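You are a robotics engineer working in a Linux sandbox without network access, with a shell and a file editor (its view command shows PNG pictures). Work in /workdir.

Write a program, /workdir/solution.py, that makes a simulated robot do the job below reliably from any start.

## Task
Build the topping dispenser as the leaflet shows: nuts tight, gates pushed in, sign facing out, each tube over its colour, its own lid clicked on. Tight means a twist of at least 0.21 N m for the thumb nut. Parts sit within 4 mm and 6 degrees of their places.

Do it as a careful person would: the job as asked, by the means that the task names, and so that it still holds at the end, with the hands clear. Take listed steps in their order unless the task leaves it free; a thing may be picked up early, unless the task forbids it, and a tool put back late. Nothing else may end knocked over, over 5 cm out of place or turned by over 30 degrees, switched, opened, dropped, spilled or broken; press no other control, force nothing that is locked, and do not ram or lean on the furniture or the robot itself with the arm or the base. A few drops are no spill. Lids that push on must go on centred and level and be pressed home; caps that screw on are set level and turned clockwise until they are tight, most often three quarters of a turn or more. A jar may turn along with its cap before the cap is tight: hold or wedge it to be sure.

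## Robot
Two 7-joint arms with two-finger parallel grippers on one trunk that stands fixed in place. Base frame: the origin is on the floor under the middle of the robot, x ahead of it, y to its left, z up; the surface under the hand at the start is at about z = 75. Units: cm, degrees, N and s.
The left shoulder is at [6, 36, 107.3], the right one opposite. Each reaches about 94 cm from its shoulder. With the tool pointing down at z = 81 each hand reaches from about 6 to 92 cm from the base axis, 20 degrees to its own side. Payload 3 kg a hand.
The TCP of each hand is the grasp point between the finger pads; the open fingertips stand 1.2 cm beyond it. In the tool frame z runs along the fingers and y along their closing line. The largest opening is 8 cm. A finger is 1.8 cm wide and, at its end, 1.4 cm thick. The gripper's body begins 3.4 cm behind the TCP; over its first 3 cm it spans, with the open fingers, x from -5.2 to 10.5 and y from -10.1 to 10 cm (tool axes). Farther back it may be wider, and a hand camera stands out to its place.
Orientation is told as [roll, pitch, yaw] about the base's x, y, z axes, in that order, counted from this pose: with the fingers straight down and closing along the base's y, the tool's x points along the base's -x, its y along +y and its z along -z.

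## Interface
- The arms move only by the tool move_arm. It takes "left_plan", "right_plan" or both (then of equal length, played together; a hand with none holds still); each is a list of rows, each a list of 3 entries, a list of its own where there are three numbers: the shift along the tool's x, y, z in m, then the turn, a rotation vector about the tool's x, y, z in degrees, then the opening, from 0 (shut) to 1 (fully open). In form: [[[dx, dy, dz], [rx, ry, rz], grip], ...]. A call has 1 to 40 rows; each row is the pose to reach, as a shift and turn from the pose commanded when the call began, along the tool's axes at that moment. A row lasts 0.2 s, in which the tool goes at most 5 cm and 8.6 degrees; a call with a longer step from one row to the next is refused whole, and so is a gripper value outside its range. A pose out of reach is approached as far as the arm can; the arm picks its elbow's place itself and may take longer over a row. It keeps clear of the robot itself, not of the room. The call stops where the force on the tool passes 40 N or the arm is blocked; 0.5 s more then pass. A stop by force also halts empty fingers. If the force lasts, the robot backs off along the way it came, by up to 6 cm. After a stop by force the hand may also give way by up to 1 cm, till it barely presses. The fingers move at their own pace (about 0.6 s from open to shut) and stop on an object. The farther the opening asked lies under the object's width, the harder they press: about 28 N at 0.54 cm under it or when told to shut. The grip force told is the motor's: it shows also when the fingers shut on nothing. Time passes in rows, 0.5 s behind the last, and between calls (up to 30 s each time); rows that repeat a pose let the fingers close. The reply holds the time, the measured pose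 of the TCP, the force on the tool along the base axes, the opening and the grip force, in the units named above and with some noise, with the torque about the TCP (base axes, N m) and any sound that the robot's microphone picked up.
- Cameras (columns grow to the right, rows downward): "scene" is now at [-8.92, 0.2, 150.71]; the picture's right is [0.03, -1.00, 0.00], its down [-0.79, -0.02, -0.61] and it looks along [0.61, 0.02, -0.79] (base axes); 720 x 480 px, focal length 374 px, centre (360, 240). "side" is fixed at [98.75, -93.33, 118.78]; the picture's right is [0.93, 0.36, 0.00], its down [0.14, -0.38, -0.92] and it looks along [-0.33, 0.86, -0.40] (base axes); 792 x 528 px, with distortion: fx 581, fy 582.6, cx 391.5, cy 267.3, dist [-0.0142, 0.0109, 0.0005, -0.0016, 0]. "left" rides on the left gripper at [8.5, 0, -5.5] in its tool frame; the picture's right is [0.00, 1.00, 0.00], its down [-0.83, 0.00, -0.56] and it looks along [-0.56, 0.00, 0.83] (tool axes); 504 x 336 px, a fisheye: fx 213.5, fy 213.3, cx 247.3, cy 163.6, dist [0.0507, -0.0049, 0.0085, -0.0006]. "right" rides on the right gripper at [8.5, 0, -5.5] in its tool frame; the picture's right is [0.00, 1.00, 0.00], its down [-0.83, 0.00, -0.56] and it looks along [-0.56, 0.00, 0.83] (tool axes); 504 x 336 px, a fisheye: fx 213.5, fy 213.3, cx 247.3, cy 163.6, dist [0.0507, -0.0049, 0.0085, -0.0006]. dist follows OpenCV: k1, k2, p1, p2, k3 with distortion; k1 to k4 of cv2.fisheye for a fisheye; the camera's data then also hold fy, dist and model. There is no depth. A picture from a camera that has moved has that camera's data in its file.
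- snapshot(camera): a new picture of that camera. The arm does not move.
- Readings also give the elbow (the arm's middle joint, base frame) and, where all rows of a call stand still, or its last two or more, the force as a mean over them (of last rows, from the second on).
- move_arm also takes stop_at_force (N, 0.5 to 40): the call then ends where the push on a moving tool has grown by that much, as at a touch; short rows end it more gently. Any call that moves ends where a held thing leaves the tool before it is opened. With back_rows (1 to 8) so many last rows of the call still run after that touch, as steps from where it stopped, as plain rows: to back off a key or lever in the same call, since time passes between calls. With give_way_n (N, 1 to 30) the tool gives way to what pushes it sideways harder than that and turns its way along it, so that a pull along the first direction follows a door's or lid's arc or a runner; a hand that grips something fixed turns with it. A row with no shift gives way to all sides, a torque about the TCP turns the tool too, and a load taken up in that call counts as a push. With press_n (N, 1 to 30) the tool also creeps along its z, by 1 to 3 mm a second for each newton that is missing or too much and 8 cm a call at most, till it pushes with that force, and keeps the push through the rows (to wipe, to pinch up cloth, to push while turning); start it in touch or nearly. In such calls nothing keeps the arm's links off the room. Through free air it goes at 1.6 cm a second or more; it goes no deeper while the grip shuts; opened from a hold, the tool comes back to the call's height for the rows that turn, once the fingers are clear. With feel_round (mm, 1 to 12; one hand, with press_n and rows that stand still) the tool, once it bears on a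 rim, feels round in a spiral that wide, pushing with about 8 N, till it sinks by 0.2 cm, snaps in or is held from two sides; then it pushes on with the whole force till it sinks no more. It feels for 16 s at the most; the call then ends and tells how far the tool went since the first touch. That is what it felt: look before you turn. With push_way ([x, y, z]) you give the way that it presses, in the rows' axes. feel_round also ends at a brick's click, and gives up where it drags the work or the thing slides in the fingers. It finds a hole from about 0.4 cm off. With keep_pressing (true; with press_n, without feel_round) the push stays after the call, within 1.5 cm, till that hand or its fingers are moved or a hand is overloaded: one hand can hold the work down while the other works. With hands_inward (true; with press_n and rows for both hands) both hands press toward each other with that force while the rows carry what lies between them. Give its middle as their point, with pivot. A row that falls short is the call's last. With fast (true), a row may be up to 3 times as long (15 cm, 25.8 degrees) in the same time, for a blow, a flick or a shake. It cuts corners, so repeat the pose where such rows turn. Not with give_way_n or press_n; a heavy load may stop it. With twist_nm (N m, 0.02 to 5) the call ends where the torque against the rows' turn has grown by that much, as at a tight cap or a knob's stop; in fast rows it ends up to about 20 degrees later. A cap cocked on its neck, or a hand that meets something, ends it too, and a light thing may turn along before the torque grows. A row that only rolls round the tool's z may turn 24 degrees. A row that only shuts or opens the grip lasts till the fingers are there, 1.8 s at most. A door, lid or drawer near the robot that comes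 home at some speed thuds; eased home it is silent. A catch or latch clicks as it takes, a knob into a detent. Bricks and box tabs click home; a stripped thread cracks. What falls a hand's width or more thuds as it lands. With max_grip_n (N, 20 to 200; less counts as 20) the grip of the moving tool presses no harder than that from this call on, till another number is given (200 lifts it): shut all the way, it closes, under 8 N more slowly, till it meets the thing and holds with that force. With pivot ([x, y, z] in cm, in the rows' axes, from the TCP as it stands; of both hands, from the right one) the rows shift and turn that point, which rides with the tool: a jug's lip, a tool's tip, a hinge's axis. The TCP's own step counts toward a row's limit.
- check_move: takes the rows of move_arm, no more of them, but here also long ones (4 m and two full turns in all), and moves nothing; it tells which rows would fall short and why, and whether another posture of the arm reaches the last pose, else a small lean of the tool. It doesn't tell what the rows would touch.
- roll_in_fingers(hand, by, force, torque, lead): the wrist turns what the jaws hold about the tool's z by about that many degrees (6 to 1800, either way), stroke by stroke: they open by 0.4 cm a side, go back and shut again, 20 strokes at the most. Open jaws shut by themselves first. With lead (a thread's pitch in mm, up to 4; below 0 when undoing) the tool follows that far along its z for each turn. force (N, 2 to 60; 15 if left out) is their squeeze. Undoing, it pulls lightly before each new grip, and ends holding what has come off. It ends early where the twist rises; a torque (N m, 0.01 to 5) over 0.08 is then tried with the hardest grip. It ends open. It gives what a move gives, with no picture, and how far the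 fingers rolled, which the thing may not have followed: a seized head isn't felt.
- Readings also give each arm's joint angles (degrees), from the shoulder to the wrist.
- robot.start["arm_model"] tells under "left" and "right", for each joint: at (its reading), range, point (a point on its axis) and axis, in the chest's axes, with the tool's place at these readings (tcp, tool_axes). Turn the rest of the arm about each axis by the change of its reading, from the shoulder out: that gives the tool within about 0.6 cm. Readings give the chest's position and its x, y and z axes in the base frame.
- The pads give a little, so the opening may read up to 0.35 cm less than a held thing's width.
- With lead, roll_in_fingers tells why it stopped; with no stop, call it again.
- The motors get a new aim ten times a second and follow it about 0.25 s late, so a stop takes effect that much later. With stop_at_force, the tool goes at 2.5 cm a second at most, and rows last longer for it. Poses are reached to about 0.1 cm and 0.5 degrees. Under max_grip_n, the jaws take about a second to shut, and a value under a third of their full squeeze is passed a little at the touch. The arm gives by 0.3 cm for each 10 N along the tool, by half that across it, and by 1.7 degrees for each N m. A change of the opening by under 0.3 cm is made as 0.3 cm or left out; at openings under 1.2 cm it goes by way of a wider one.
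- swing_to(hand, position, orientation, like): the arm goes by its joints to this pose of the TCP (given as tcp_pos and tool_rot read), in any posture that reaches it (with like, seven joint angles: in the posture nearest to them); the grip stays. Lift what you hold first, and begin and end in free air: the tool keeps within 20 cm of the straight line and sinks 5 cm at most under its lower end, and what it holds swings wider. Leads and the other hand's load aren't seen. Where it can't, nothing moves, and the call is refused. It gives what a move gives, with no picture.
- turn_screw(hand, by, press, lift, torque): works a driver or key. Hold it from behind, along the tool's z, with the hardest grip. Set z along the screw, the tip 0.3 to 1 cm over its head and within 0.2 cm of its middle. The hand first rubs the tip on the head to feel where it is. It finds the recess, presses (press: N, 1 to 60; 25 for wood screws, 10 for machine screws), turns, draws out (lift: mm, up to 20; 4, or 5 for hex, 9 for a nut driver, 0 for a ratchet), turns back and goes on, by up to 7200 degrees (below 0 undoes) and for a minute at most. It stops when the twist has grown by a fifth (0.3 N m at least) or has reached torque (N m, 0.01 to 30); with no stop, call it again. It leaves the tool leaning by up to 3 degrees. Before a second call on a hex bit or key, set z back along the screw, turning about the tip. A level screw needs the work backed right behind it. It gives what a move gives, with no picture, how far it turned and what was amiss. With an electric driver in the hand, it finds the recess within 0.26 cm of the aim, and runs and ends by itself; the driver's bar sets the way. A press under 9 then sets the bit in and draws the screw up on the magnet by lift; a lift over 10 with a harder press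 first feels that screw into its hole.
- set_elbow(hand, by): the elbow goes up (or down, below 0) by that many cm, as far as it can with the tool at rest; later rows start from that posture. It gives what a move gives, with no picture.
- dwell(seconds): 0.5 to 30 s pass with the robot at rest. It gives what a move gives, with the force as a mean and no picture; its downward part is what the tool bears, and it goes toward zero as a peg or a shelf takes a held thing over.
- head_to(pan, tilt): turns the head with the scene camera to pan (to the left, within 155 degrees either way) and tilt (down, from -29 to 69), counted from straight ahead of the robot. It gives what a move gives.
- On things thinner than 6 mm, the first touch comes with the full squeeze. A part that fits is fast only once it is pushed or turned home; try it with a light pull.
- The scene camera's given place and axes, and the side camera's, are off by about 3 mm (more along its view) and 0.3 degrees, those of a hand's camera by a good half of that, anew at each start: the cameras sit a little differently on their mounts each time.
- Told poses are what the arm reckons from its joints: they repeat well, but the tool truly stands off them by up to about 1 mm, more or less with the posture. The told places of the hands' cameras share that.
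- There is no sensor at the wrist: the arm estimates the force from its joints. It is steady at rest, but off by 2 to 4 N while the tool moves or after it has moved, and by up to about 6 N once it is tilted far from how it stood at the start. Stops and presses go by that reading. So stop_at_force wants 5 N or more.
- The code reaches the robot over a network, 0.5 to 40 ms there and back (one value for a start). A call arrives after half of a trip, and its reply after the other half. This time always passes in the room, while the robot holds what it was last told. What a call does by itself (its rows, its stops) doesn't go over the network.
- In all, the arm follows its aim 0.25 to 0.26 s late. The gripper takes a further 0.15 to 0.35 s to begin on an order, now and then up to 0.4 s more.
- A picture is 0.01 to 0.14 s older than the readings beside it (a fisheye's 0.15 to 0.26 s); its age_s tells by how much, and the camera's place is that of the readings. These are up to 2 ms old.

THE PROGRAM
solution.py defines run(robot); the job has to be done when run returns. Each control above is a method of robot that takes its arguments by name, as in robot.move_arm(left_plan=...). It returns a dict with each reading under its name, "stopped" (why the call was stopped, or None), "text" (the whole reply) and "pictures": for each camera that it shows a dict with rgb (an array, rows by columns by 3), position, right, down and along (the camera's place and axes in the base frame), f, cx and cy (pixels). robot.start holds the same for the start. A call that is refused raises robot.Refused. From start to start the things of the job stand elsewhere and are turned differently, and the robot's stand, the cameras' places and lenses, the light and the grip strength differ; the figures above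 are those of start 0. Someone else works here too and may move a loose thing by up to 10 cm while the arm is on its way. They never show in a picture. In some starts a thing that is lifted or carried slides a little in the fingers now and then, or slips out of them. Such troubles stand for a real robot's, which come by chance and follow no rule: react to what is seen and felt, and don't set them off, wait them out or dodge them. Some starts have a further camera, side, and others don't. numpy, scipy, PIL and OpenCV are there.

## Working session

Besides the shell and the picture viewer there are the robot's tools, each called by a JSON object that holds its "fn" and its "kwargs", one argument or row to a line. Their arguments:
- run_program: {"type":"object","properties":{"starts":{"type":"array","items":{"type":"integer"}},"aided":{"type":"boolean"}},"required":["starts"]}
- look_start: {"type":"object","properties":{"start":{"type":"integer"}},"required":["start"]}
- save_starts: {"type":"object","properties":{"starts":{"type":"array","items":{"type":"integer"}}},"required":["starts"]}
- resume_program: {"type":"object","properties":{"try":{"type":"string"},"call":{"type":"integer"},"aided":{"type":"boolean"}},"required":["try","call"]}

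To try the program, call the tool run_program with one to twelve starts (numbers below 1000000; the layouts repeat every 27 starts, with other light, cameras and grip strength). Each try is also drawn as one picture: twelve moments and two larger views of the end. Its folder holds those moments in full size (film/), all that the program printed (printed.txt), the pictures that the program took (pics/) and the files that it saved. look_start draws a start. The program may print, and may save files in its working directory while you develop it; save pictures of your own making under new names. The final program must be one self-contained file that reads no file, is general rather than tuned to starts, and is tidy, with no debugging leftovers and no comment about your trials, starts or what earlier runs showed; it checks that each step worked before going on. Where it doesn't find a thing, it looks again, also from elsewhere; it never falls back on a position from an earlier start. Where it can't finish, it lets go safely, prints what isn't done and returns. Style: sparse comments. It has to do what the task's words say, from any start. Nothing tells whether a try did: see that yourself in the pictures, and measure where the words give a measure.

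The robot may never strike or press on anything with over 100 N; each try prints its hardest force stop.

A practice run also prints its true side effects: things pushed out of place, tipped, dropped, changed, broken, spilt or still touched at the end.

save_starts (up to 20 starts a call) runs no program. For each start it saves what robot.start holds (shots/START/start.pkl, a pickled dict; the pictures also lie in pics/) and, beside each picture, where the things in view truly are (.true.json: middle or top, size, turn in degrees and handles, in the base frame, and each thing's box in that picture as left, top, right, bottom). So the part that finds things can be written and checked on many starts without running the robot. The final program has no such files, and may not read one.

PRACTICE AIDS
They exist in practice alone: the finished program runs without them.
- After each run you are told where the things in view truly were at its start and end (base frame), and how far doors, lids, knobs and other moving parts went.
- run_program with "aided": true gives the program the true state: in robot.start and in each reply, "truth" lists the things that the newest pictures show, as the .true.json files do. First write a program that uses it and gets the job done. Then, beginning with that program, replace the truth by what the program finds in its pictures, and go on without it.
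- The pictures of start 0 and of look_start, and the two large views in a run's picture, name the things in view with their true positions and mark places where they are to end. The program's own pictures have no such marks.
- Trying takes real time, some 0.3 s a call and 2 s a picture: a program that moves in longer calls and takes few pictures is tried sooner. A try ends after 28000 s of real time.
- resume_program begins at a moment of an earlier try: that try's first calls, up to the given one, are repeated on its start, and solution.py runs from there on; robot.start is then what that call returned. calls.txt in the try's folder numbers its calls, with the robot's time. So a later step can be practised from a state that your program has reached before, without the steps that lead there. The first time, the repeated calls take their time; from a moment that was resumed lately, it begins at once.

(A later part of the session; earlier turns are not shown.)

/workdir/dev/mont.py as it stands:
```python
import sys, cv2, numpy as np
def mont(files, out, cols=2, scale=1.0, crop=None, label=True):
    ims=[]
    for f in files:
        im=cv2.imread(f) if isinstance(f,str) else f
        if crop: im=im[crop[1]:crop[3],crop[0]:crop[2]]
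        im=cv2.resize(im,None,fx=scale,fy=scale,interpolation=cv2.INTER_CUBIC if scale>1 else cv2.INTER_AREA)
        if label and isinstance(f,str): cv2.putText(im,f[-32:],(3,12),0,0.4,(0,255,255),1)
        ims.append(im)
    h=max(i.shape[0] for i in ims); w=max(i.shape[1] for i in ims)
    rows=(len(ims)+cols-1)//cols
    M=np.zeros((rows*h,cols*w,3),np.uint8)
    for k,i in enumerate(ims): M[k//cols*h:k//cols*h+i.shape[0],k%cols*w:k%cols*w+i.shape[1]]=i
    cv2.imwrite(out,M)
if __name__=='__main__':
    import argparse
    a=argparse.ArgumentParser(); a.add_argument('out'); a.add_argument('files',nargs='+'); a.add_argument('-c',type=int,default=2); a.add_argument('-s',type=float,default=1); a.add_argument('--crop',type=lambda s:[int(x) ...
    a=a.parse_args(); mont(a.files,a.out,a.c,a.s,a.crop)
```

```bash
cd /workdir && cat src/90_run.py; cat dev/lg.sh; cat dev/x_drop.py
```

```text
# ---------------------------------------------------------------- the leaflet's steps

ATTEMPTS = 10
SIGN_TRIES = sorted(np.linspace(-0.52, 0.52, 9), key=abs)
OUTLINES = {TRAY: HALF_BUILT, BRIDGE: HALF_BUILT, TUBE: BUILT}


class Builder(Worker):
    def __init__(self, robot):
        super().__init__(robot)
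        self.fitted = {}

    def survey(self):
        tour = self.tour()
        for hand, views in tour.items():
            align_with_fingertips(views)
            hand.mount = inverse(views[0].tool) @ views[0].pose
            hand.grey = np.median([view.grey for view in views], axis=0)
            for view in views:
                view.grey = hand.grey
        views = sum(tour.values(), [])
        bench = Bench(views)
        bench.things += bench.search(LARGE + SMALL, views, bench.things)
        self.bench = self.rig.bench = bench
        for kind in (Counter(LARGE + SMALL) - Counter(thing.kind for thing in bench.things)).elements():
            missing = Thing(kind, bench.table.pose)
            self.find_again(missing)
            bench.things.append(missing)
        holder = bench.the(HOLDER)
        bench.things.append(Thing(SIGN, holder.pose @ IN_HOLDER, parent=holder))
        for hand, own in tour.items():
            own += self.look_round(hand, bench.the(STAND).centre + (0, 10 * hand.side, 0))
        views = sum(tour.values(), [])
        for thing in bench.every(*LARGE, *SMALL):
            self.refit(thing, views)
        calibrate(list(tour.values()), bench.things)
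        for hand, own in tour.items():
            log("mount", difference(np.eye(4), inverse(hand.mount) @ inverse(own[0].tool) @ own[0].pose), len(own))  #DEV
            hand.mount = inverse(own[0].tool) @ own[0].pose
        tubes = sorted(bench.every(TUBE), key=lambda tube: pinkness(tube, views, bench.things))
        for tube, flavour in zip(tubes, ("green", "brown", "pink")):
            tube.flavour = flavour
        self.planner = Planner(self.rig)

    def draw_post(self, draw):
        """Slides the stand by a post, lifting that end a little so that it doesn't dig in. Tells whether it did."""
        rig, stand = self.rig, self.bench.the(STAND)
        for _ in range(3):
            draw = replace(draw, start=stand.pose)
            if np.linalg.norm(post_of(draw.poses[-1], draw.side) - post_of(stand.pose, draw.side)) < 0.7:
                return True
            hand, path = self.planner.post_grip(draw)
            if not hand or self.planner.in_the_way(draw.poses, 0.5):
                break
            rig.make_ready(hand)
            rig.travel(hand, raised(path[0], 9), FULLY_OPEN)
            if self.confirm(stand, hand):
                rig.set_jaws(hand, 4)
                if rig.move(hand, path[0], 0.5, stop_at_force=8) and apart(hand.pose, path[0])[0] > 0.5:
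                    raise Trouble("the fingers met something beside the post")
                rig.set_jaws(hand, 0)
                log("  draw", draw.course.__name__, hand.name, P(stand.pose), P(draw.poses[-1]), hand.gap)  #DEV
                if abs(hand.gap - POST_WIDTH) < 0.5:
                    rig.play({hand: [raised(tool, POST_LIFT) for tool in path[:1] * 2 + path] + path[-1:] * 2})
                    self.bench.relocate(stand, draw.poses[-1])
                rig.set_jaws(hand, 4)
                rig.move(hand, raised(hand.pose, 6), 1)
                self.measure_stand(hand)
                return post_travel(stand.pose, draw.poses[-1]) < 8
        return False

    def keep_within_reach(self, outline, reserved):
        for thing in self.bench.loose:
            if self.planner.shut_in(thing, outline):
                self.clear_away(thing, reserved)

    def place_stand(self):
        """Brings the stand to where both hands will reach its front, clearing its way first."""
        stand, planner = self.bench.the(STAND), self.planner
        for _ in range(5):
            if planner.in_reach(stand.pose, 0.5) and planner.finished(stand.pose).holder_move(0.7):
                break
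            draws, blocking = planner.stand_move()
            planner.dispenser.pose = draws[-1].goal
            log(" stand", P(stand.pose), [(d.course.__name__, d.side, P(d.poses[-1])) for d in draws], [thing.kind.name for thing in blocking])  #DEV
            reserved = [Thing(STAND, pose) for pose in passed_by(draws)[::-3]]
            for thing in sorted(blocking, key=lambda each: each.kind not in LARGE):
                if thing in planner.in_the_way(passed_by(draws)):
                    self.clear_away(thing, reserved)
            self.keep_within_reach(HALF_BUILT, reserved)
            for draw in draws:
                if not self.draw_post(draw):
                    break
        else:
            raise Trouble("the stand doesn't come within reach")
        planner.dispenser.pose = stand.pose

    def read_sign(self, sign, holder):
        """Measures where the sign stands and which way it faces."""
        views = self.look_round(self.nearer_hand(sign.centre), sign.centre)
        if not self.refit(holder, views):
            self.find_again(holder)
        blockers = self.bench.blockers(sign)
        labels = [colourfulness(holder.pose @ turn(z=yaw) @ IN_HOLDER, views, blockers) for yaw in (0, 180)]
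        log("  labels", labels)  #DEV
        if labels[1] > labels[0]:
            self.bench.relocate(holder, holder.pose @ turn(z=180))
            self.holder_home = None if self.holder_home is None else self.holder_home @ turn(z=180)
        self.refit(sign, views)

    def clamp_sign(self, sign, stand):
        """Takes the sign between both hands, as one hand round it would not fit under the bridge."""
        rig, wide = self.rig, self.planner.sign_team(stand.pose, 1)
        for hand in rig.hands:
            rig.park(hand)
        for hand in rig.hands:
            rig.travel(hand, raised(sign.pose @ wide[hand], 4), FULLY_OPEN)
        if not self.refit(sign, [rig.look(hand) for hand in rig.hands], FIXED, FAINT):
            raise Trouble("the sign isn't where it was")
        if rig.carry(wide, between(raised(sign.pose, 4), sign.pose, 0.4, 5), stop_at_force=8):
            raise Trouble("the fingers met something beside the sign")
        slack = self.squeeze(wide, sign)
        for wider in (0.5, 0.2, 0, -0.1, -0.2):
            team = self.planner.sign_team(stand.pose, wider)
            rig.carry(team, [sign.pose] * 3)
            log("  squeeze", wider, self.squeeze(team, sign) - slack, [hand.gap for hand in team])  #DEV
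            if wider <= 0 and self.squeeze(team, sign) - slack > 6:
                return team
        rig.carry(wide, [sign.pose] * 2)
        raise Trouble("the sign isn't between the fingers")

    def squeeze(self, team, sign):
        return np.mean([np.sign(offset[0, 3]) * hand.reading("contact_force") @ sign.pose[:3, 0]
                        for hand, offset in team.items()])

    def lead_sign(self, team, sign, seat, ends, **options):
        """Moves the sign till its two ends stand off their places as given. Tells how far it stops above that."""
        _, askew, aslant = np.degrees((ends[1] - ends[-1]) / SIGN_LENGTH)
        goal = sign.pose = seat.pose() @ shift(*(ends[1] + ends[-1]) / 2) @ turn(y=-aslant, z=askew)
        changes = {hand: difference(hand.pose, goal @ offset) for hand, offset in team.items()}
        self.rig.play({hand: [nudged(hand.pose, change * k / 8) for k in range(1, 9)] for hand, change in changes.items()},
                      **options)
        return max(hand.pose[2, 3] - (goal @ offset)[2, 3] for hand, offset in team.items())

    def walk_in(self, team, sign, seat, first):
        """Lets the sign into its slot end by end, trying each at several places across the mouth."""
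        ends = {side: np.array([-0.3 * first, 0, seat.depth + 0.4]) for side in (first, -first)}
        lead = partial(self.lead_sign, team, sign, seat, ends)
        for end in ends.values():
            for across in SIGN_TRIES:
                end[1] = across
                lead()
                end[2] = seat.depth - 0.6
                short = lead(stop_at_force=7)
                log("  sign", first, across, short, self.squeeze(team, sign), [hand.reading("contact_force") for hand in team])  #DEV
                if short < 0.3:
                    break
                end[2] = seat.depth + 0.4
                lead()
            else:
                return False
            ends[1][0] = ends[-1][0] = 0.07 * first
        ends[1][::2] = ends[-1][::2] = 0, 0.12
        return lead(stop_at_force=9) < 0.5

    def lower_sign(self, team, sign, seat):
        """Carries the sign to a slot and lets it in. Tells whether it is seen there."""
        rig = self.rig
        path = rig.route(team, raised(sign.pose, 2), seat.pose(3), sign)
        if path is None:
            return False
        rig.carry(team, between(sign.pose, raised(sign.pose, 2), 0.4, 5) + path)
        sign.parent = None
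        for first in (1, -1, 1):
            held = sign.pose = seat.pose(seat.depth + 0.7)
            rig.carry(team, [held] * 4)
            views = [rig.look(hand) for hand in team]
            self.refit(seat.parent, views, least=SURE)
            self.refit(sign, views, CLAMPED, SEEN, own_axes=True)
            if (self.walk_in({hand: inverse(sign.pose) @ held @ team[hand] for hand in team}, sign, seat, first)
                    and self.sticking_out(sign, seat, [rig.look(hand) for hand in team]) < 0.7):
                sign.parent = seat.parent
                return True
        return False

    def fit_sign(self):
        rig, planner = self.rig, self.planner
        sign, holder, stand = map(self.bench.the, (SIGN, HOLDER, STAND))
        self.measure_stand(*rig.hands)
        self.read_sign(sign, holder)
        if not planner.sign_in_reach(sign.pose, 0.4):
            self.relay(holder, lambda: planner.holder_move(1.5, 0.9, 0.4))
            self.read_sign(sign, holder)
        team = self.clamp_sign(sign, stand)
        for seat in (Seat(stand, IN_CLIPS, 1.2), Seat(holder, IN_HOLDER, 1.0)):
            if self.lower_sign(team, sign, seat):
                break
        wide = planner.sign_team(stand.pose, 1)
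        for _ in range(2):
            rig.carry(wide, [sign.pose] * 2)
        rig.carry(wide, between(sign.pose, sign.pose @ shift(0, -0.5, 5), 0.7, 5))
        sign.pose = seat.pose()
        if sign.parent is not stand or not any(self.in_place(sign, hand) for hand in team):
            raise Trouble("the sign isn't in its clips")

    def return_holder(self):
        if self.holder_home is not None:
            grasp = self.fetch(self.bench.the(HOLDER), partial(self.planner.site, pose=self.holder_home))
            self.put_down(grasp.hand, grasp.goal)

    def fit(self, kind, place, parent, offset, depth, finish=None, **options):
        parent = self.bench.the(STAND) if parent is STAND else self.fitted[parent]
        seat, thing = Seat(parent, shift(*offset), depth, **options), self.fitted.get((kind, place))
        if thing and not self.in_place(thing, self.nearer_hand(thing.centre), seat.stiff):
            del self.fitted[kind, place]
            thing.parent = None
            self.find_again(thing)
        if (kind, place) not in self.fitted:
            if kind in OUTLINES:
                self.keep_within_reach(OUTLINES[kind], [])
            self.rig.heard = ""
            self.fitted[kind, place] = self.install([each for each in self.bench.every(kind) if not each.parent
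                                                     and each.flavour in (None, FLAVOURS[place + 1])], seat)
        if finish:
            finish(self.fitted[kind, place])

    def steps(self):
        def step(kind, *arguments, **options):
            return kind.name, partial(self.fit, kind, *arguments, **options)

        yield "finding the parts", self.survey
        yield "stand", self.place_stand
        yield step(TRAY, 0, STAND, (0, ROW_Y, BASE_TOP), 0.4)
        for k in COLUMNS:
            yield step(CUP, k, (TRAY, 0), (k * PITCH, 0, TRAY_FLOOR), 0.5)
        yield step(BRIDGE, 0, STAND, (0, ROW_Y, POST_TOP), 2.3)
        for k in SIDES:
            yield step(NUT, k, (BRIDGE, 0), (k * POST_X, 0, 1.2), 1.12, self.tighten, stiff=1.1)
        for k in COLUMNS:
            yield step(VALVE, k, (BRIDGE, 0), (k * PITCH, 0, -1), 2.2)
        for k in COLUMNS:
            yield step(GATE, k, (VALVE, k), (0, -0.65, 2.76), 5.03, axis=(0, 1, 0), gripping=True)
        for k in COLUMNS:
            yield step(TUBE, k, (VALVE, k), (0, 0, 4.04), 1.46)
        for k, lid in zip(COLUMNS, LIDS):
            yield step(lid, 0, (TUBE, k), (0, 0, 8.4), 0.8, self.click, stiff=0.15)
        yield "sign", self.fit_sign
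        yield "putting the sign's holder back", self.return_holder

    def persist(self, step):
        for hand in self.rig.hands:
            hand.failures.clear()
        for attempt in range(ATTEMPTS):
            try:
                if attempt and self.planner:
                    self.recover()
                return step()
            except Exception:
                log("TROUBLE", sys.exc_info()[1] if sys.exc_info()[0] is Trouble else traceback.format_exc())  #DEV
                if attempt == ATTEMPTS - 1:
                    raise

    def withdraw(self):
        for hand, action in itertools.product(self.rig.hands, (self.set_aside, self.lower_load, self.rig.park)):
            with contextlib.suppress(Trouble):
                action(hand)

    def build(self):
        steps = list(self.steps())
        for number, (name, step) in enumerate(steps):
            if skip(self, name): continue  #DEV
            try:
                self.persist(step)
            except Exception as trouble:
                print(f"Stopped, because {trouble}. Not done: {', '.join(name for name, _ in steps[number:])}.")
                break
        if self.bench:
            self.withdraw()


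def run(robot):
    Builder(robot).build()
#!/bin/bash
# lg.sh RUN from to [exclude-regex]
awk -F'[][ ]' -v a=$2 -v b=$3 '$2>=a && $2<=b' /workdir/runs/$1/log.txt | grep -vE "${4:-zzzz}" | sed -E "s/ [0-9]+s\]/]/; s/Grip\(centre=//; s/, yaws=.*slant=\([^)]*\)\)//; s/<run_path>.Trouble: //; s/move_arm //; s/stop_at_force/stop/; s/ T \[[^]]*\]//; s/  +/ /g; s/np.float64//g; s/(left|right) joints allow[^|]*\|? ?//g; s/array//g; s/'//g" | grep -vE "max_grip_n: [0-9]+\} .*gap [0-9.]+ *(all [0-9]+ rows|$)|elbow" | cut -c1-${W:-170}

# practice only: lets go of carried parts on purpose, to exercise the recovery
_play, _travel, _persist = Rig.play, Rig.travel, Builder.persist
_D = dict(done=[], armed=False, rng=None)
ATTEMPTS = 5
def _dtravel(self, hand, goal, opening=None):
    if _D['rng'] is None: _D['rng'] = np.random.default_rng(int(abs(self.robot.start['left_tcp_pos'][1] * 100) + hand.grey[0] * 1000) + globals().get('SALT', 0))
    if hand.load and hand.load not in _D['done'] and apart(hand.pose, goal)[0] > 8:
        _D['done'].append(hand.load); _D['armed'] = _D['rng'].random() < 0.7
    try: return _travel(self, hand, goal, opening)
    finally: _D['armed'] = False
def _dplay(self, paths, **o):
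    if _D['armed']:
        _D['armed'] = False; (hand, path), = paths.items(); k = int(_D['rng'].integers(0, min(max(len(path) - 3, 1), 11)))
        plan = self.plans({hand: path[:k + 5]})
        for row in plan[hand.name + '_plan'][k:]: row[2] = min((hand.gap + 1.5) / 8, 1.)
        self.call('move_arm', **plan); at = path[min(k + 1, len(path) - 1)] @ hand.hold
        log('DROP', hand.load.kind.name, k, P(at))
        return _play(self, {hand: [hand.pose] * 3}, max_grip_n=GENTLE)
    return _play(self, paths, **o)
def _dpersist(self, step):
    try: return _persist(self, step)
    except Exception as e:
        log('GAVEUP', e)
        for t in set(self.rig.lost):
            if t.kind in SMALL and t in self.bench.things: t.parent = self.bench.wall
        self.rig.lost.clear(); self.withdraw()
        if self.planner is None: raise
_fit = Builder.fit
def _dfit(self, kind, place, parent, *a, **o):
    if (parent is STAND or parent in self.fitted) and ((kind, place) in self.fitted or any(not t.parent for t in self.bench.every(kind))): _fit(self, kind, place, parent, *a, **o)
Rig.play, Rig.travel, Builder.persist, Builder.fit = _dplay, _dtravel, _dpersist, _dfit
```

```bash
cd /workdir && grep -E "searched|tilted| take |gripped|TROUBLE" runs/040_start0/log.txt | awk -F'[][ ]' '$2>=296 && $2<=370' | sed -E 's/Grip\(centre=//; s/, yaws=.*slant=\([^)]*\)\)//; s/np.float64//g' | cut -c1-260; sed -n 1,200p dev/ov.py | head -40; ls runs/040_start0 | head -30
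```

```text
[297 1211s] TROUBLE the cup has slipped
[312 1250s]   tilted (57.50 -24.49 78.53|2.3 t174.5) 0.37
[312 1250s]   searched cup [ 52.82 -24.95  76.59] [('(56.97 -25.60 75.00|0.0 t0.0)', 0.27), ('(59.18 -18.81 79.75|0.0 t180.0)', 0.27), ('(56.53 -24.87 78.15|-0.0 t180.0)', 0.27), ('(52.77 -25.04 75.01|34.8 t0.3)', 0.11), ('(52.77 -25.04 75.01|34.8 t0.3)', 0.11
[318 1308s]   tilted (58.38 -0.27 79.80|-0.2 t167.8) 0.46
[318 1308s]   searched cup [59.17 -0.78 78.58] [('(58.37 -0.41 79.75|-0.0 t180.0)', 0.44), ('(58.24 -0.28 80.15|0.0 t180.0)', 0.4), ('(58.59 -0.20 76.60|-0.0 t0.0)', 0.38), ('(53.09 -24.88 75.01|34.8 t0.3)', 0.13), ('(57.81 -24.86 75.00|0.0 t0.0)', 0.33), ('(5
[318 1338s]  take cup (58.37 -0.41 79.75|-0.0 t180.0) right ((-2.7668999298453685e-18), (-5.111925792829667e-16), (0.35)), width=(4.986920242071311), yaws=(150, 330), cost=(0.0), play=1.6, pitches=(-52, 52), rough=True, slant=((-179.9999992603748), (0.01631763
[327 1395s]   tilted (58.27 -0.44 79.71|5.2 t171.6) 0.48
[327 1395s]   searched cup [58.71 -0.74 78.17] [('(58.30 -0.42 79.75|-0.0 t180.0)', 0.44), ('(58.32 -0.43 76.60|-0.0 t0.0)', 0.39), ('(58.16 -0.31 80.15|0.0 t180.0)', 0.39), ('(58.30 -0.42 79.75|-0.0 t180.0)', 0.44), ('(58.30 -0.42 79.75|-0.0 t180.0)', 0.44), 
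[327 1427s]  take cup (58.30 -0.42 79.75|-0.0 t180.0) right ((-1.6722517867623481e-16), (-4.162425477782763e-16), (0.35)), width=(4.986947130473538), yaws=(150, 330), cost=(0.0), play=1.6, pitches=(-52, 52), rough=True, slant=((-179.99999732334712), (0.0310418
[329 1471s]  take cup (59.09 -0.88 79.75|-0.0 t180.0) right ((-2.2204460492503128e-16), (-3.845925372767128e-16), (0.35)), width=(4.986945485274542), yaws=(150, 330), cost=(0.0), play=1.6, pitches=(-52, 52), rough=True, slant=((-179.99999747681218), (0.0301388
[338 1485s]   gripped 0.00 21.7 [ 1.5  0.7 -1.1] [ 0.03 -0.02  0.03 -0.3   0.17  0.11]
[339 1486s] TROUBLE the fingers didn't shut well on the cup
[354 1535s]   tilted (58.34 -0.42 79.76|-0.1 t174.3) 0.50
[354 1535s]   searched cup [59.22 -1.1  78.17] [('(58.38 -0.43 79.75|-0.0 t180.0)', 0.46), ('(58.39 -0.43 76.60|-0.0 t0.0)', 0.4), ('(58.24 -0.33 80.15|0.0 t180.0)', 0.39), ('(58.39 -0.44 79.75|-0.0 t180.0)', 0.46), ('(58.39 -0.44 79.75|-0.0 t180.0)', 0.46), (
[354 1564s]  take cup (58.38 -0.43 79.75|-0.0 t180.0) right ((2.192777049951859e-16), (-1.266000420062539e-16), (0.35)), width=(4.986919510609789), yaws=(150, 330), cost=(0.0), play=1.6, pitches=(-52, 52), rough=True, slant=((-179.99999929615046), (0.015918097
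[365 1585s]   gripped 0.00 22.1 [ 2.3  0.5 -2.6] [-0.01  0.04  0.    0.21  0.22  0.13]
[366 1586s] TROUBLE the fingers didn't shut well on the cup
exec(open('/workdir/dev/lib.py').read())
# ov.py run calls... [box=l,t,r,b] [s=2] [c=2] [raw=1]
o=dict(a.split('=') for a in sys.argv if '=' in a); R=records(sys.argv[1]); ims=[]
for c in [int(a) for a in sys.argv[2:] if '=' not in a]:
    c=min(R,key=lambda k:abs(k-c)); v,b=rview(R[c]); im=overlay(v,[] if 'raw' in o else [t for t in b.things if np.linalg.norm(t.centre-v.eye)<float(o.get('d',35))],int(o.get('s',2)),eval(o.get('box','None')),float(o.get('g',.7)))
    cv2.putText(im,str(c),(5,18),0,.6,(0,255,255),2); ims.append(im)
mont(ims,'/tmp/m.png',min(len(ims),int(o.get('c',2))))
calls.txt
film
film.png
jpg_00.pkl
jpg_01.pkl
jpg_02.pkl
jpg_03.pkl
jpg_04.pkl
jpg_05.pkl
jpg_06.pkl
jpg_07.pkl
jpg_08.pkl
jpg_09.pkl
jpg_10.pkl
jpg_11.pkl
jpg_12.pkl
jpg_13.pkl
jpg_14.pkl
jpg_15.pkl
jpg_16.pkl
log.txt
pics
printed.txt
solution.py
state_01.pkl
state_02.pkl
state_03.pkl
state_04.pkl
state_05.pkl
state_06.pkl
```

```bash
cd /workdir && cat dev/lib.py | head -70; dev/lg.sh 040_start0 285 320 | cut -c1-150 | head -50; python dev/ov.py 040_start0 308 310 312 318 s=1 raw=1
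```

```text
import os; os.environ.update(OPENBLAS_NUM_THREADS="1")
import sys,glob,json,time; sys.path.insert(0,'/workdir/dev')
from cam import load
from mont import mont
for _f in sorted(glob.glob('/workdir/src/[0-9]*.py')): exec(compile(open(_f).read(),_f,'exec'))
exec(open('/workdir/dev/harness.py').read())
NAMES={'dispenser stand':STAND,'crumb tray':TRAY,'dispenser bridge':BRIDGE,'topping sign':SIGN,'topping cup':CUP,'valve body':VALVE,'slide gate':GATE,'chocolate chip tube':TUBE,'sprinkle tube':TUBE,'pistachio tube':TUBE}
def truth(s):
    th=[]
    for f in sorted(glob.glob(f'/workdir/shots/{s}/pics/*.true.json')):
        for t in json.load(open(f))['things']:
            if not any(u['name']==t['name'] and u.get('centre')==t.get('centre') for u in th): th.append(t)
    return th
MOUNT=shift(8.5,0,-5.5)@turn(y=-34.2)@turn(z=90)
def fview(f,gap=8.):
    p=load(f); told=np.eye(4); told[:3]=np.column_stack([p[k] for k in("right","down","along","position")])
    m=shift(*([-.11,-.03,.03] if 'left' in f else [.04,.02,.06]))@MOUNT
    v=View(p,told@inverse(m),m,gap); v.name=f; return v
def sviews(s):
    vs=[fview(f) for f in sorted(glob.glob(f'/workdir/runs/008_start{s}/pics/*t.png')+glob.glob(f'/workdir/runs/01[01]_start{s}/pics/*t.png')) if '000_' not in f]
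    for h in('left','right'):
        own=[v for v in vs if h in v.name]; align_with_fingertips(own); g=np.median([v.grey for v in own],0)
        for v in own: v.grey=g
    return vs
SS=(0,1,2,4,5,9,12,14,18,21,23,26)
def bench(s): return undump(pickle.load(open(f'/workdir/benches/{s}.pkl','rb')))
COL={'stand':(0,0,0),'crumb tray':(150,150,150),'bridge':(60,150,200),'cup':(200,200,200),'thumb nut':(40,40,40),'valve body':(200,120,80),'slide gate':(0,120,255),'tube':(160,60,160),'brown lid':(30,60,100),'pink lid':(180,130,255),'green lid':(40,170,40),'rack':(110,190,220),'leaflet':(215,235,215),'easel':(190,215,190),'table':(240,240,240),'wall':(100,100,100)}
def plot(b,title='',k=3.6,ghosts=()):
    c=b.table.pose[:2,3]; W,H=int(128*k),int(86*k); im=np.full((H,W,3),255,'u1')
    px=lambda p:np.round(np.stack([W/2-(p[...,1]-c[1])*k,H/2-(p[...,0]-c[0])*k],-1)).astype('i4')
    for t in [b.table,b.wall]+b.every(EASEL_FOOT)+[t for t in b.things if t.kind is not EASEL_FOOT]:
        for h in t.kind.shape.hulls: cv2.fillConvexPoly(im,cv2.convexHull(px(apply(t.pose,h))),COL.get(t.kind.name,(0,0,220)))
        if t.kind is STAND: cv2.line(im,*map(tuple,px(apply(t.pose,[(-9,-5,0),(9,-5,0)])).tolist()),(255,255,255),1)
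    for t in ghosts: cv2.polylines(im,[cv2.convexHull(px(apply(t.pose,t.kind.shape.hulls[0])))],True,(0,0,255))
    for y in(-36,36): cv2.circle(im,tuple(px(np.array([6,y])).tolist()),int(80*k),(255,180,180))
    cv2.putText(im,str(title),(20,18),0,.6,(0,0,255),2); return im
class FakeRobot:
    Refused=KeyError
    def __init__(s): s.start=pickle.load(open('/workdir/shots/0/start.pkl','rb'))
def offline(b):
    rig=Rig(FakeRobot()); rig.bench=b
    for h in rig.hands: rig.reply[h.name+'_tcp_pos']=h.rest[:3,3].tolist(); rig.reply[h.name+'_tool_rot']=[0,0,0]
    return rig,Planner(rig)
def records(run):
    d=glob.glob(f'/workdir/runs/{run}')[0]; out={}
    with open(d+'/views.pkl','rb') as f:
        while True:
            try: r=pickle.load(f)
            except EOFError: break
            r['dir']=d; out[r['call']]=r
    return out
def unpickled(f):
    with open(f,'rb') as f:
        while True:
            try: yield pickle.load(f)
            except EOFError: return
@lru_cache(3)
def _jpgs(f): return dict(unpickled(f))
def rview(r):
    p=dict(_jpgs(r['dir']+'/jpg_%02d.pkl'%(r['call']//100))[r['call']]); p['rgb']=cv2.imdecode(np.frombuffer(p['jpg'],'u1'),1)[...,::-1]
    v=View(p,r['tool'],r['mount'],r['gap'],r['grey']); v.truth=p['truth']
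    return v,(undump(r['things']) if r['things'] else None)
def grid(v,pose,axis,at,a0,a1,b0,b1,s,gamma=1.,tick=1.):
    i,j={'z':(0,1),'y':(0,2),'x':(1,2)}[axis]; a,b=np.meshgrid(np.arange(a0,a1,1/s),np.arange(b1,b0,-1/s)); Q=np.full(a.shape+(3,),float(at)); Q[...,i]=a; Q[...,j]=b
    im=cv2.remap(v.rgb[...,::-1].copy(),v.project(apply(pose,Q)).astype('f4'),None,cv2.INTER_CUBIC); im=(255*np.clip(im/255,0,1)**gamma).astype('u1')
    A,B=[np.arange(np.ceil(l/tick)*tick,h,tick) for l,h in((a0,a1),(b0,b1))]
    for a in A:
        for b in B: cv2.circle(im,(int(round((a-a0)*s)),int(round((b1-b)*s))),1,(0,0,255),-1)
        cv2.putText(im,'%g'%a,(int((a-a0)*s)-4,10),0,0.35,(0,0,255))
    for b in B: cv2.putText(im,'%g'%b,(0,int((b1-b)*s)+3),0,0.35,(0,0,255))
[287] refit brown lid (32.17 -37.96 75.00|-0.0 t0.0) [-0.08 0. 0. 0. 0. -0. ] 0.66
[287] refit cup (27.08 -27.77 75.00|0.0 t0.0) [-0. -0.01 0. 0. 0. 0.01] 0.74
[289] refit brown lid (32.17 -37.96 75.00|-0.0 t0.0) [0. 0. 0. 0. 0. 0.] 0.00
[289] refit cup (27.06 -27.74 75.00|0.0 t0.0) [-0.03 0.03 0. 0. 0. -0.01] 0.60
[292] {stop: 6} right [27.11, -27.74, 77.96] F [1.7, 2.1, -1.0] gap 6.49 
[294] gripped 4.86 16.1 [ 2.3 2.3 -1.5] [ 0. -0.03 -0.07 -0.34 -0.27 0.41]
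[295] carry [0, 0, 3, 4, 4, 4, 5, 8, 10, 10, 10, 10, 10, 9, 6, 5, 3, 2, 1] 
[296] DROP cup 3 (44.23 -27.16 80.78|43.9 t0.4)
[297] TROUBLE the cup has slipped
[306] refit stand (62.17 -8.01 75.00|106.7 t0.0) [-0. -0.01 0. 0. 0. -0.05] 0.58
[312] refit green lid (43.57 -24.17 75.00|-0.0 t0.0) [ 1.4 1.13 0. 0. 0. -0.01] 0.65
[312] refit pink lid (48.49 -34.52 75.00|0.0 t0.0) [0.12 0.01 0. 0. 0. 0. ] 0.80
[312] tilted (57.50 -24.49 78.53|2.3 t174.5) 0.37
[312] searched cup [ 52.82 -24.95 76.59] [((56.97 -25.60 75.00|0.0 t0.0), 0.27), ((59.18 -18.81 79.75|0.0 t180.0), 0.27), ((56.53 -24.87 78.15|-0.0 t1
[318] tilted (58.38 -0.27 79.80|-0.2 t167.8) 0.46
[318] searched cup [59.17 -0.78 78.58] [((58.37 -0.41 79.75|-0.0 t180.0), 0.44), ((58.24 -0.28 80.15|0.0 t180.0), 0.4), ((58.59 -0.20 76.60|-0.0 t0.0)
[318] take cup (58.37 -0.41 79.75|-0.0 t180.0) right ((-2.7668999298453685e-18), (-5.111925792829667e-16), (0.35)), width=(4.986920242071311), yaws=(1
```

View /tmp/m.png

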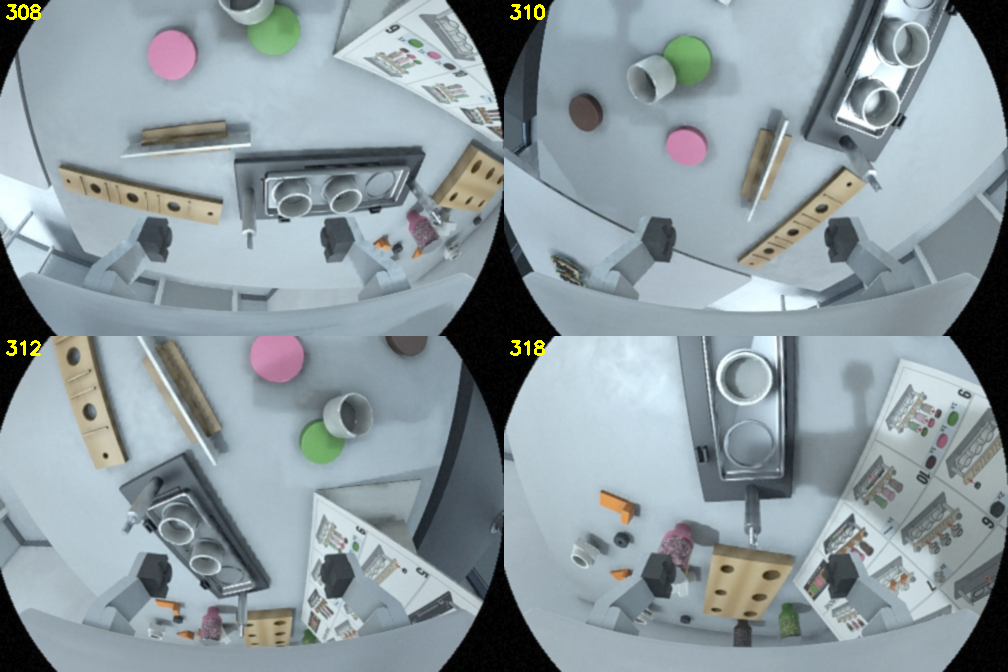

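```bash
cd /workdir && cat src/40_find.py src/45_bench.py
```

```text
# ---------------------------------------------------------------- finding things

class Sweep:
    """The edges and colours of several views, laid over each other level by level on a grid."""
    CELL = 0.35
    BINS = 12
    HEIGHT = 13

    def __init__(self, views, low, high, masked=()):
        self.views, self.low = views, np.array(low, float)
        self.size = np.ceil((high - self.low) / self.CELL).astype(int)
        self.masks = [view.plan_mask(masked) for view in views]
        self.planes = {}

    def blend(self, level, layer):
        total = np.int16(0)
        for view, mask in zip(self.views, self.masks):
            zoom = PLAN_FOCAL / max(view.eye[2] - TABLE_Z - level * self.CELL, 2)
            corner = (self.low - view.eye[:2]) * zoom + PLAN_HALF
            mapping = np.array([[zoom * self.CELL, 0, corner[1]], [0, zoom * self.CELL, corner[0]]])
            total = total + cv2.warpAffine(cv2.copyTo(view.plan[layer], mask), mapping, self.size[::-1].tolist(),
                                           flags=cv2.INTER_LINEAR | cv2.WARP_INVERSE_MAP)
        return total

    def plane(self, level, layer):
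        """In per cent, a colour's share, or for a number the evidence of edges that run that way."""
        planes = self.planes.setdefault(level, {})
        if not planes:
            planes["scale"] = 100 / (self.blend(level, "weight") + np.float32(8))
        if layer in COLOURS and layer not in planes:
            planes[layer] = (self.blend(level, layer) * planes["scale"]).astype(np.int8)
        elif layer not in planes:
            first, second = [part * planes["scale"] for part in cv2.split(self.blend(level, "edges"))]
            for k, angle in enumerate(np.linspace(0, 2 * np.pi, self.BINS, endpoint=False, dtype=np.float32)):
                planes[k] = (first * np.cos(angle) + second * np.sin(angle)).astype(np.int8)
        return planes[layer]

    def total(self, cells, layers, low, high):
        result = np.zeros(high - low, np.int16)
        for (x, y, level), layer in zip(cells.tolist(), layers):
            x0, y0 = low[0] + x, low[1] + y
            part = self.plane(level, layer)[max(x0, 0):max(high[0] + x, 0), max(y0, 0):max(high[1] + y, 0)]
            x0, y0 = max(-x0, 0), max(-y0, 0)
            result[x0:x0 + part.shape[0], y0:y0 + part.shape[1]] += part
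        return result / np.float32(100 * len(cells))

    def proposals(self, kind, rest, count, centre=None, reach=None, yaws=None):
        """The likeliest poses of a kind that lies as rest says, but anywhere and turned any way."""
        shape = kind.shape
        rest = shift(*-apply(rest, shape.centre)[:2]) @ rest
        edges, (spots, colours) = shape.outline(apply(inverse(rest), [0, 0, 60])), shape.painted(None, 60)
        top = apply(rest, shape.skin)[:, 2].min() + self.HEIGHT
        edges = thinned(edges[apply(rest, edges[:, :3])[:, 2] < top], 150)
        spots, colours = [part[apply(rest, spots)[:, 2] < top] for part in (spots, colours)]
        low, high = np.zeros(2, int), self.size
        if centre is not None:
            low, high = [np.clip((centre[:2] + side * reach - self.low) / self.CELL, 0, self.size).astype(int)
                         for side in SIDES]
            if (low == high).any():
                return []
        yaws = yaws or (0, max(kind.period, 1) if abs(rest[2, 2]) > 0.99 else 360)
        best, best_yaw = np.full(high - low, -1, np.float32), np.zeros(high - low, np.float32)
        for yaw in np.arange(*yaws, np.degrees(0.6 / shape.radius)):
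            pose = turn(z=yaw) @ rest
            ways = edges[:, 3:] @ pose[:3, :3].T
            bins = np.round(np.arctan2(ways[:, 1], ways[:, 0]) / np.pi * self.BINS).astype(int) % self.BINS
            score = self.total(np.round(apply(pose, edges[:, :3]) / self.CELL).astype(int), bins.tolist(), low, high)
            score *= 0.1 + self.total(np.round(apply(pose, spots) / self.CELL).astype(int), colours, low, high)
            best_yaw[score > best] = yaw
            np.maximum(best, score, out=best)
        peaks = np.argwhere(best == cv2.dilate(best, np.ones((7, 7), np.uint8)))
        peaks = peaks[np.argsort(-best[tuple(peaks.T)])[:count]]
        return [(best[x, y], shift(*self.low + (low + (x, y)) * self.CELL, TABLE_Z) @ turn(z=best_yaw[x, y]) @ rest)
                for x, y in peaks]


ON_TABLE = (0.4, 0.4, 0, 0, 0, 4)
LEANING = (0.4, 0.4, 0.4, 8, 8, 6)
GLOSSY = (STAND, NUT)


def score_of(thing):
    return thing.score


def best_views(shape, pose, views, blockers, count):
    points = apply(pose, thinned(shape.skin, 30))
    worth = [view.sees(points, blockers).mean() / np.linalg.norm(points.mean(0) - view.eye) for view in views]
    return [views[k] for k in np.argsort(worth)[::-1][:count] if worth[k] >= 0.3 * max(worth)]


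def colour_match(shape, pose, views, blockers):
    matches = []
    for view in views:
        points, colours = shape.painted(apply(inverse(pose), view.eye), 200)
        points = apply(pose, points)
        pixels, seen = view.project(points), view.sees(points, blockers)
        for colour in set(colours):
            chosen = seen & (colours == colour)
            if chosen.any():
                matches.extend(likeness(colour, view.tones(pixels[None, chosen]))[0])
    return sum(matches) / (len(matches) + 2)


def examine(kind, guess, views, others, sigma=ON_TABLE, **search):
    """Fits a kind near a guess. The thing's score tells how well it matches the pictures."""
    blockers = [(other.kind.shape, other.pose) for other in others]
    views = best_views(kind.shape, guess, views, blockers, 4 if kind.shape.radius < 8 else 8)
    guesses = [guess] + [guess @ twin for twin in kind.twins if sigma is ON_TABLE]
    pose, edges = max((fit(kind.shape, each, views, sigma, blockers, **search) for each in guesses), key=lambda f: f[1])
    glare = ramp(edges, 0.5, 0.9) if kind in GLOSSY else 0
    return Thing(kind, pose, edges * max(colour_match(kind.shape, pose, views, blockers), glare) ** 0.5)


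def overlaps(thing, others, depth=0.25):
    for other in others:
        if other.kind in (RACK, HOLDER) and thing.pose[2, 3] > TABLE_Z + 0.4 and tilt_of(thing.pose) < 5:
            continue
        if other.kind is LEAFLET and other.distance(thing.surface()).min() < 0:
            x, y, _ = apply(inverse(other.pose), thing.surface()).T
            if all(((side * y > 2 * depth) & (np.abs(x) < 20)).any() for side in SIDES):
                return True
        offset = np.linalg.norm(thing.centre - other.centre)
        if offset < thing.kind.shape.radius + other.kind.shape.radius:
            for first, second in ((thing, other), (other, thing)):
                distances = first.distance(second.surface(400))
                if offset < 2.2 or distances.min() < -depth or (distances < 0).mean() > 0.5 * depth:
                    return True
    return False


def candidates(kind, rests, sweep, known, ground, count):
    """Examines the likeliest places of a kind on the table or on another thing, for each way that it may lie."""
    found, level = [], ground.pose[2, 3] + ground.kind.deck
    for rest in rests:
        proposals = sweep.proposals(kind, raised(rest, level - TABLE_Z), 60, ground.centre, ground.kind.shape.radius)
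        things = (Thing(kind, pose) for _, pose in proposals)
        free = (thing for thing in things
                if ground.distance(np.r_[thing.centre[:2], level]) < 0.3 and not overlaps(thing, known, 0.6))
        found += [examine(kind, thing.pose, sweep.views, known) for thing in itertools.islice(free, count)]
    return found


def leaning(things, views, known):
    """The best pose near any of some guesses for a thing that may be tilted any way."""
    kind, about = things[0].kind, shift(*things[0].kind.shape.centre)

    def refined(seen, jolt=np.zeros(6)):
        seen = Thing(kind, nudged(seen.pose @ about, jolt) @ inverse(about))
        for _ in range(2):
            seen = examine(kind, seen.pose, views, known, LEANING, reach=15, about=about[:3, 3], starts=200)
        unsound = seen.surface()[:, 2].min() < TABLE_Z - 0.3 or overlaps(seen, known, 0.6)
        return replace(seen, score=seen.score * (0.7 if unsound else 1))

    best = max(map(refined, things), key=score_of)
    for jolt in np.random.default_rng(0).normal(0, np.linspace(2.5, 0, 10)[:, None] * LEANING):
        best = max(best, refined(best, jolt), key=score_of)
    return best


def in_rack(kinds, rack, sweep, known):
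    found = []
    for kind, (x, y, _, floor) in itertools.product(kinds, RACK_HOLES):
        if kind.name in (TUBE.name, VALVE.name):
            for _, pose in sweep.proposals(kind, shift(z=floor), 1, apply(rack.pose, (x, y, 0)), 1):
                found.append(examine(kind, pose, sweep.views, known))
    return found


def on_table(table, points, border=0.0):
    return (np.abs(apply(inverse(table.pose), points)[..., :2]) < TABLE_HALF - border).all()


def accept(found, wanted, known, least):
    """Moves the best of the found things that don't run into each other from wanted to known."""
    for thing in sorted(found, key=lambda thing: -thing.score):
        if thing.score >= least and thing.kind in wanted and not overlaps(thing, known):
            wanted.remove(thing.kind)
            known.append(thing)


def colourfulness(sign, views, blockers):
    """The evidence that the sign's front shows a pink and a green label; below zero where it is seen blank."""
    points, total = apply(sign, [[(middle + x, -0.25, 1.8) for x in spread(-2.4, 2.4, 0.2)] for middle in (0, 6)]), 0
    for view in views:
        pink, green = view.tones(view.project(points)) @ [1, -1, 0]
        seen = view.sees(points[0], blockers) & view.sees(points[1], blockers)
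        total += max(-unit(view.eye - sign[:3, 3]) @ sign[:3, 1], 0) ** 2 * (pink - green - 0.17) @ seen
    return total


def pinkness(tube, views, others):
    """Ranks a tube's filling from green (low) to pink (high). The wall is clear only where seen face on."""
    blockers = [(other.kind.shape, other.pose) for other in others if other is not tube]
    wall = np.vstack([circle(0, 0, z, 2.5, 0.5)[:, :3] for z in (3.6, 4.6, 5.6, 6.6)])
    points, normals = apply(tube.pose, wall), wall * [0.4, 0.4, 0] @ tube.pose[:3, :3].T
    values, weights = [], []
    for view in views:
        way, pixels = view.eye - points, view.project(points)
        facing = np.maximum((way * normals).sum(1) / np.linalg.norm(way, axis=1), 0)
        weights.append(facing ** 4 * view.sees(points, blockers) + 1e-9)
        values.append(view.tones(pixels[None])[0] @ [0.75, -1.25, 0.5])
    return np.average(values, weights=weights)


LARGE = (STAND, RACK, BRIDGE, HOLDER, TRAY)
SMALL = (*LIDS, *(TUBE, GATE, CUP, VALVE) * 3, NUT, NUT)
SURE, SEEN, POSSIBLE, FAINT = 0.42, 0.3, 0.22, 0.15


class Bench:
    """What stands where on the table."""

    def __init__(self, views):
        sweep = Sweep(views, (15, -95), (118, 95))
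        self.table = Thing(TABLE, sweep.proposals(TABLE, np.eye(4), 1, yaws=(-20, 20))[0][1])
        rim = apply(self.table.pose, TABLE.shape.skin)[:, :2]
        self.area = rim.min(0) - 2, rim.max(0) + 2
        sweep = Sweep(views, *self.area)
        leaflet = max(candidates(LEAFLET, [LEAFLET_LEAN], sweep, [], self.table, 8), key=score_of)
        ends = [self.table.pose @ turn(z=yaw) @ shift(y=TABLE_HALF[1]) for yaw in (0, 180)]
        self.things = [leaflet, Thing(EASEL_FOOT, leaflet.pose @ inverse(LEAFLET_LEAN))]
        self.wall = Thing(WALL, min(ends, key=lambda end: self.clutter(end, views)))

    def clutter(self, end, views):
        """How much is to be seen beyond an end of the table. A wall shows nothing."""
        x, z = np.meshgrid(spread(-38, 38, 0.5), spread(11, 20, 3))
        points = apply(end, np.dstack([x, 0 * x, z]))
        changes = []
        for view in views:
            pixels = view.project(points)
            seen = view.covers(pixels, 8) & view.unhidden(points.reshape(-1, 3), self.blockers()).reshape(x.shape)
            seen = cv2.erode(seen.astype(np.uint8), np.ones((1, 9), np.uint8)) > 0
            changes.extend(np.abs(np.diff(view.tones(pixels).mean(2)))[seen[:, 1:]] > 0.08)
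        return np.mean(changes)

    @property
    def tall(self):
        return [self.wall, self.the(LEAFLET), *[thing for thing in self.every(TUBE, *LIDS) if thing.parent]]

    @property
    def loose(self):
        return [thing for thing in self.every(*SMALL) if not thing.parent]

    def blockers(self, *ignored):
        return [(thing.kind.shape, thing.pose) for thing in self.others(*ignored)]

    def others(self, *ignored):
        return [thing for thing in self.things if thing not in ignored]

    def every(self, *kinds):
        return [thing for thing in self.things if thing.kind in kinds]

    def the(self, kind):
        return self.every(kind)[0]

    def riders(self, thing):
        direct = [other for other in self.things if other.parent is thing]
        return direct + [rider for other in direct for rider in self.riders(other)]

    def whole(self, thing):
        """The kind of a thing, with its own colours and the shape that it has together with its riders."""
        if thing.flavour:
            return replace(thing.kind, shape=TUBE_SHAPES[thing.flavour])
        members = [(each.kind.shape, inverse(thing.pose) @ each.pose) for each in [thing, *self.riders(thing)]]
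        return replace(thing.kind, shape=Assembly(members)) if len(members) > 1 else thing.kind

    def relocate(self, thing, pose):
        change = pose @ inverse(thing.pose)
        for rider in self.riders(thing):
            rider.pose = change @ rider.pose
        thing.pose = pose

    def drop(self, thing):
        """Lowers a thing till it meets the table or another thing."""
        skin, others = thing.surface(300), self.others(thing, *self.riders(thing))
        depths = spread(0, skin[:, 2].min() - TABLE_Z, 0.2)
        met = (depth for depth in depths if any(other.distance(skin - depth * UP).min() < -0.1 for other in others))
        self.relocate(thing, raised(thing.pose, -next(met, depths[-1])))

    def search(self, wanted, views, known, area=None):
        """Looks for the wanted kinds (with repeats) between the known things. Returns what it found."""
        area, wanted, count, known = area or self.area, list(wanted), len(known), list(known)

        def gather(kinds, sweep, tipped=False):
            return [thing for kind in dict.fromkeys(kinds) for thing in candidates(
                kind, [np.eye(4), *map(kind.resting, kind.tipped * tipped)], sweep, known, self.table,
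                2 + 2 * wanted.count(kind))]

        sweep = Sweep(views, *area, [thing for thing in known if thing.kind not in (RACK, HOLDER)])
        for kind in [kind for kind in LARGE if kind in wanted]:
            accept(gather([kind], sweep), wanted, known, POSSIBLE)
        racked = [thing for rack in known if rack.kind is RACK for thing in in_rack(set(wanted), rack, sweep, known)]
        for tipped, least in ((False, SURE), (True, POSSIBLE)):
            if wanted:
                sweep = Sweep(views, *area, known)
                accept(racked + gather(wanted, sweep, tipped), wanted, known, least)
        for thing in known[count:]:
            sunk = thing.surface()[:, 2].min() - TABLE_Z
            thing.pose = raised(thing.pose, (RACK_FLOOR if thing in racked else 0) - sunk)
        return known[count:]

    def guesses(self, kind, views, known, centre, reach):
        """Places near a point where a kind may lie, on the table or on other things, the likeliest first."""
        area = np.maximum(centre[:2] - reach, self.area[0]), np.minimum(centre[:2] + reach, self.area[1])
        rests, sweep = [np.eye(4), *map(kind.resting, kind.tipped)], Sweep(views, *area)
        found = candidates(kind, rests, Sweep(views, *area, known), known, self.table, 4)
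        for thing in known:
            if thing.kind.deck and tilt_of(thing.pose) < 5 and kind.shape.radius < 8:
                found += candidates(kind, rests, sweep, known, thing, 2)
            if thing.kind is RACK:
                found += [each for each in in_rack({kind}, thing, sweep, known) if not overlaps(each, known)]
        return sorted(found, key=lambda thing: -thing.score)

    def odd_guesses(self, kind, views, known, centre):
        """The likeliest poses of a kind that leans on something near a point."""
        reach = kind.shape.radius + 5
        sweep = Sweep(views, centre[:2] - reach, centre[:2] + reach)
        decks = {0} | {thing.pose[2, 3] + thing.kind.deck - TABLE_Z for thing in known
                       if thing.kind.deck and np.linalg.norm((thing.surface() - centre)[:, :2], axis=1).min() < reach - 3}
        found = [each for deck in decks for rest in kind.propped for each in sweep.proposals(kind, raised(rest, deck), 2, centre, 5)]
        things = (Thing(kind, pose, 0) for _, pose in sorted(found, key=lambda each: -each[0]))
        return list(itertools.islice((thing for thing in things if not overlaps(thing, known, 1)), 8))

    def free_spots(self, thing, near, reserved, step):
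        """Places on the table for a thing, first the roomy ones that lie near the given points."""
        marks = [spread(6 - half, half - 6, step) for half in TABLE_HALF]
        points = apply(self.table.pose, list(itertools.product(*marks, [0])))
        others = [self.wall, *self.others(thing, *self.riders(thing)), *reserved]
        room = np.min([other.distance(points + 0.3 * UP) for other in others], 0) - min(thing.kind.shape.radius, 5)
        cost = np.maximum(6 - room, 0) ** 2 + sum(np.linalg.norm(points - point, axis=1) for point in near) / 3
        return [points[k] for k in np.argsort(cost) if room[k] > 0.5]
```

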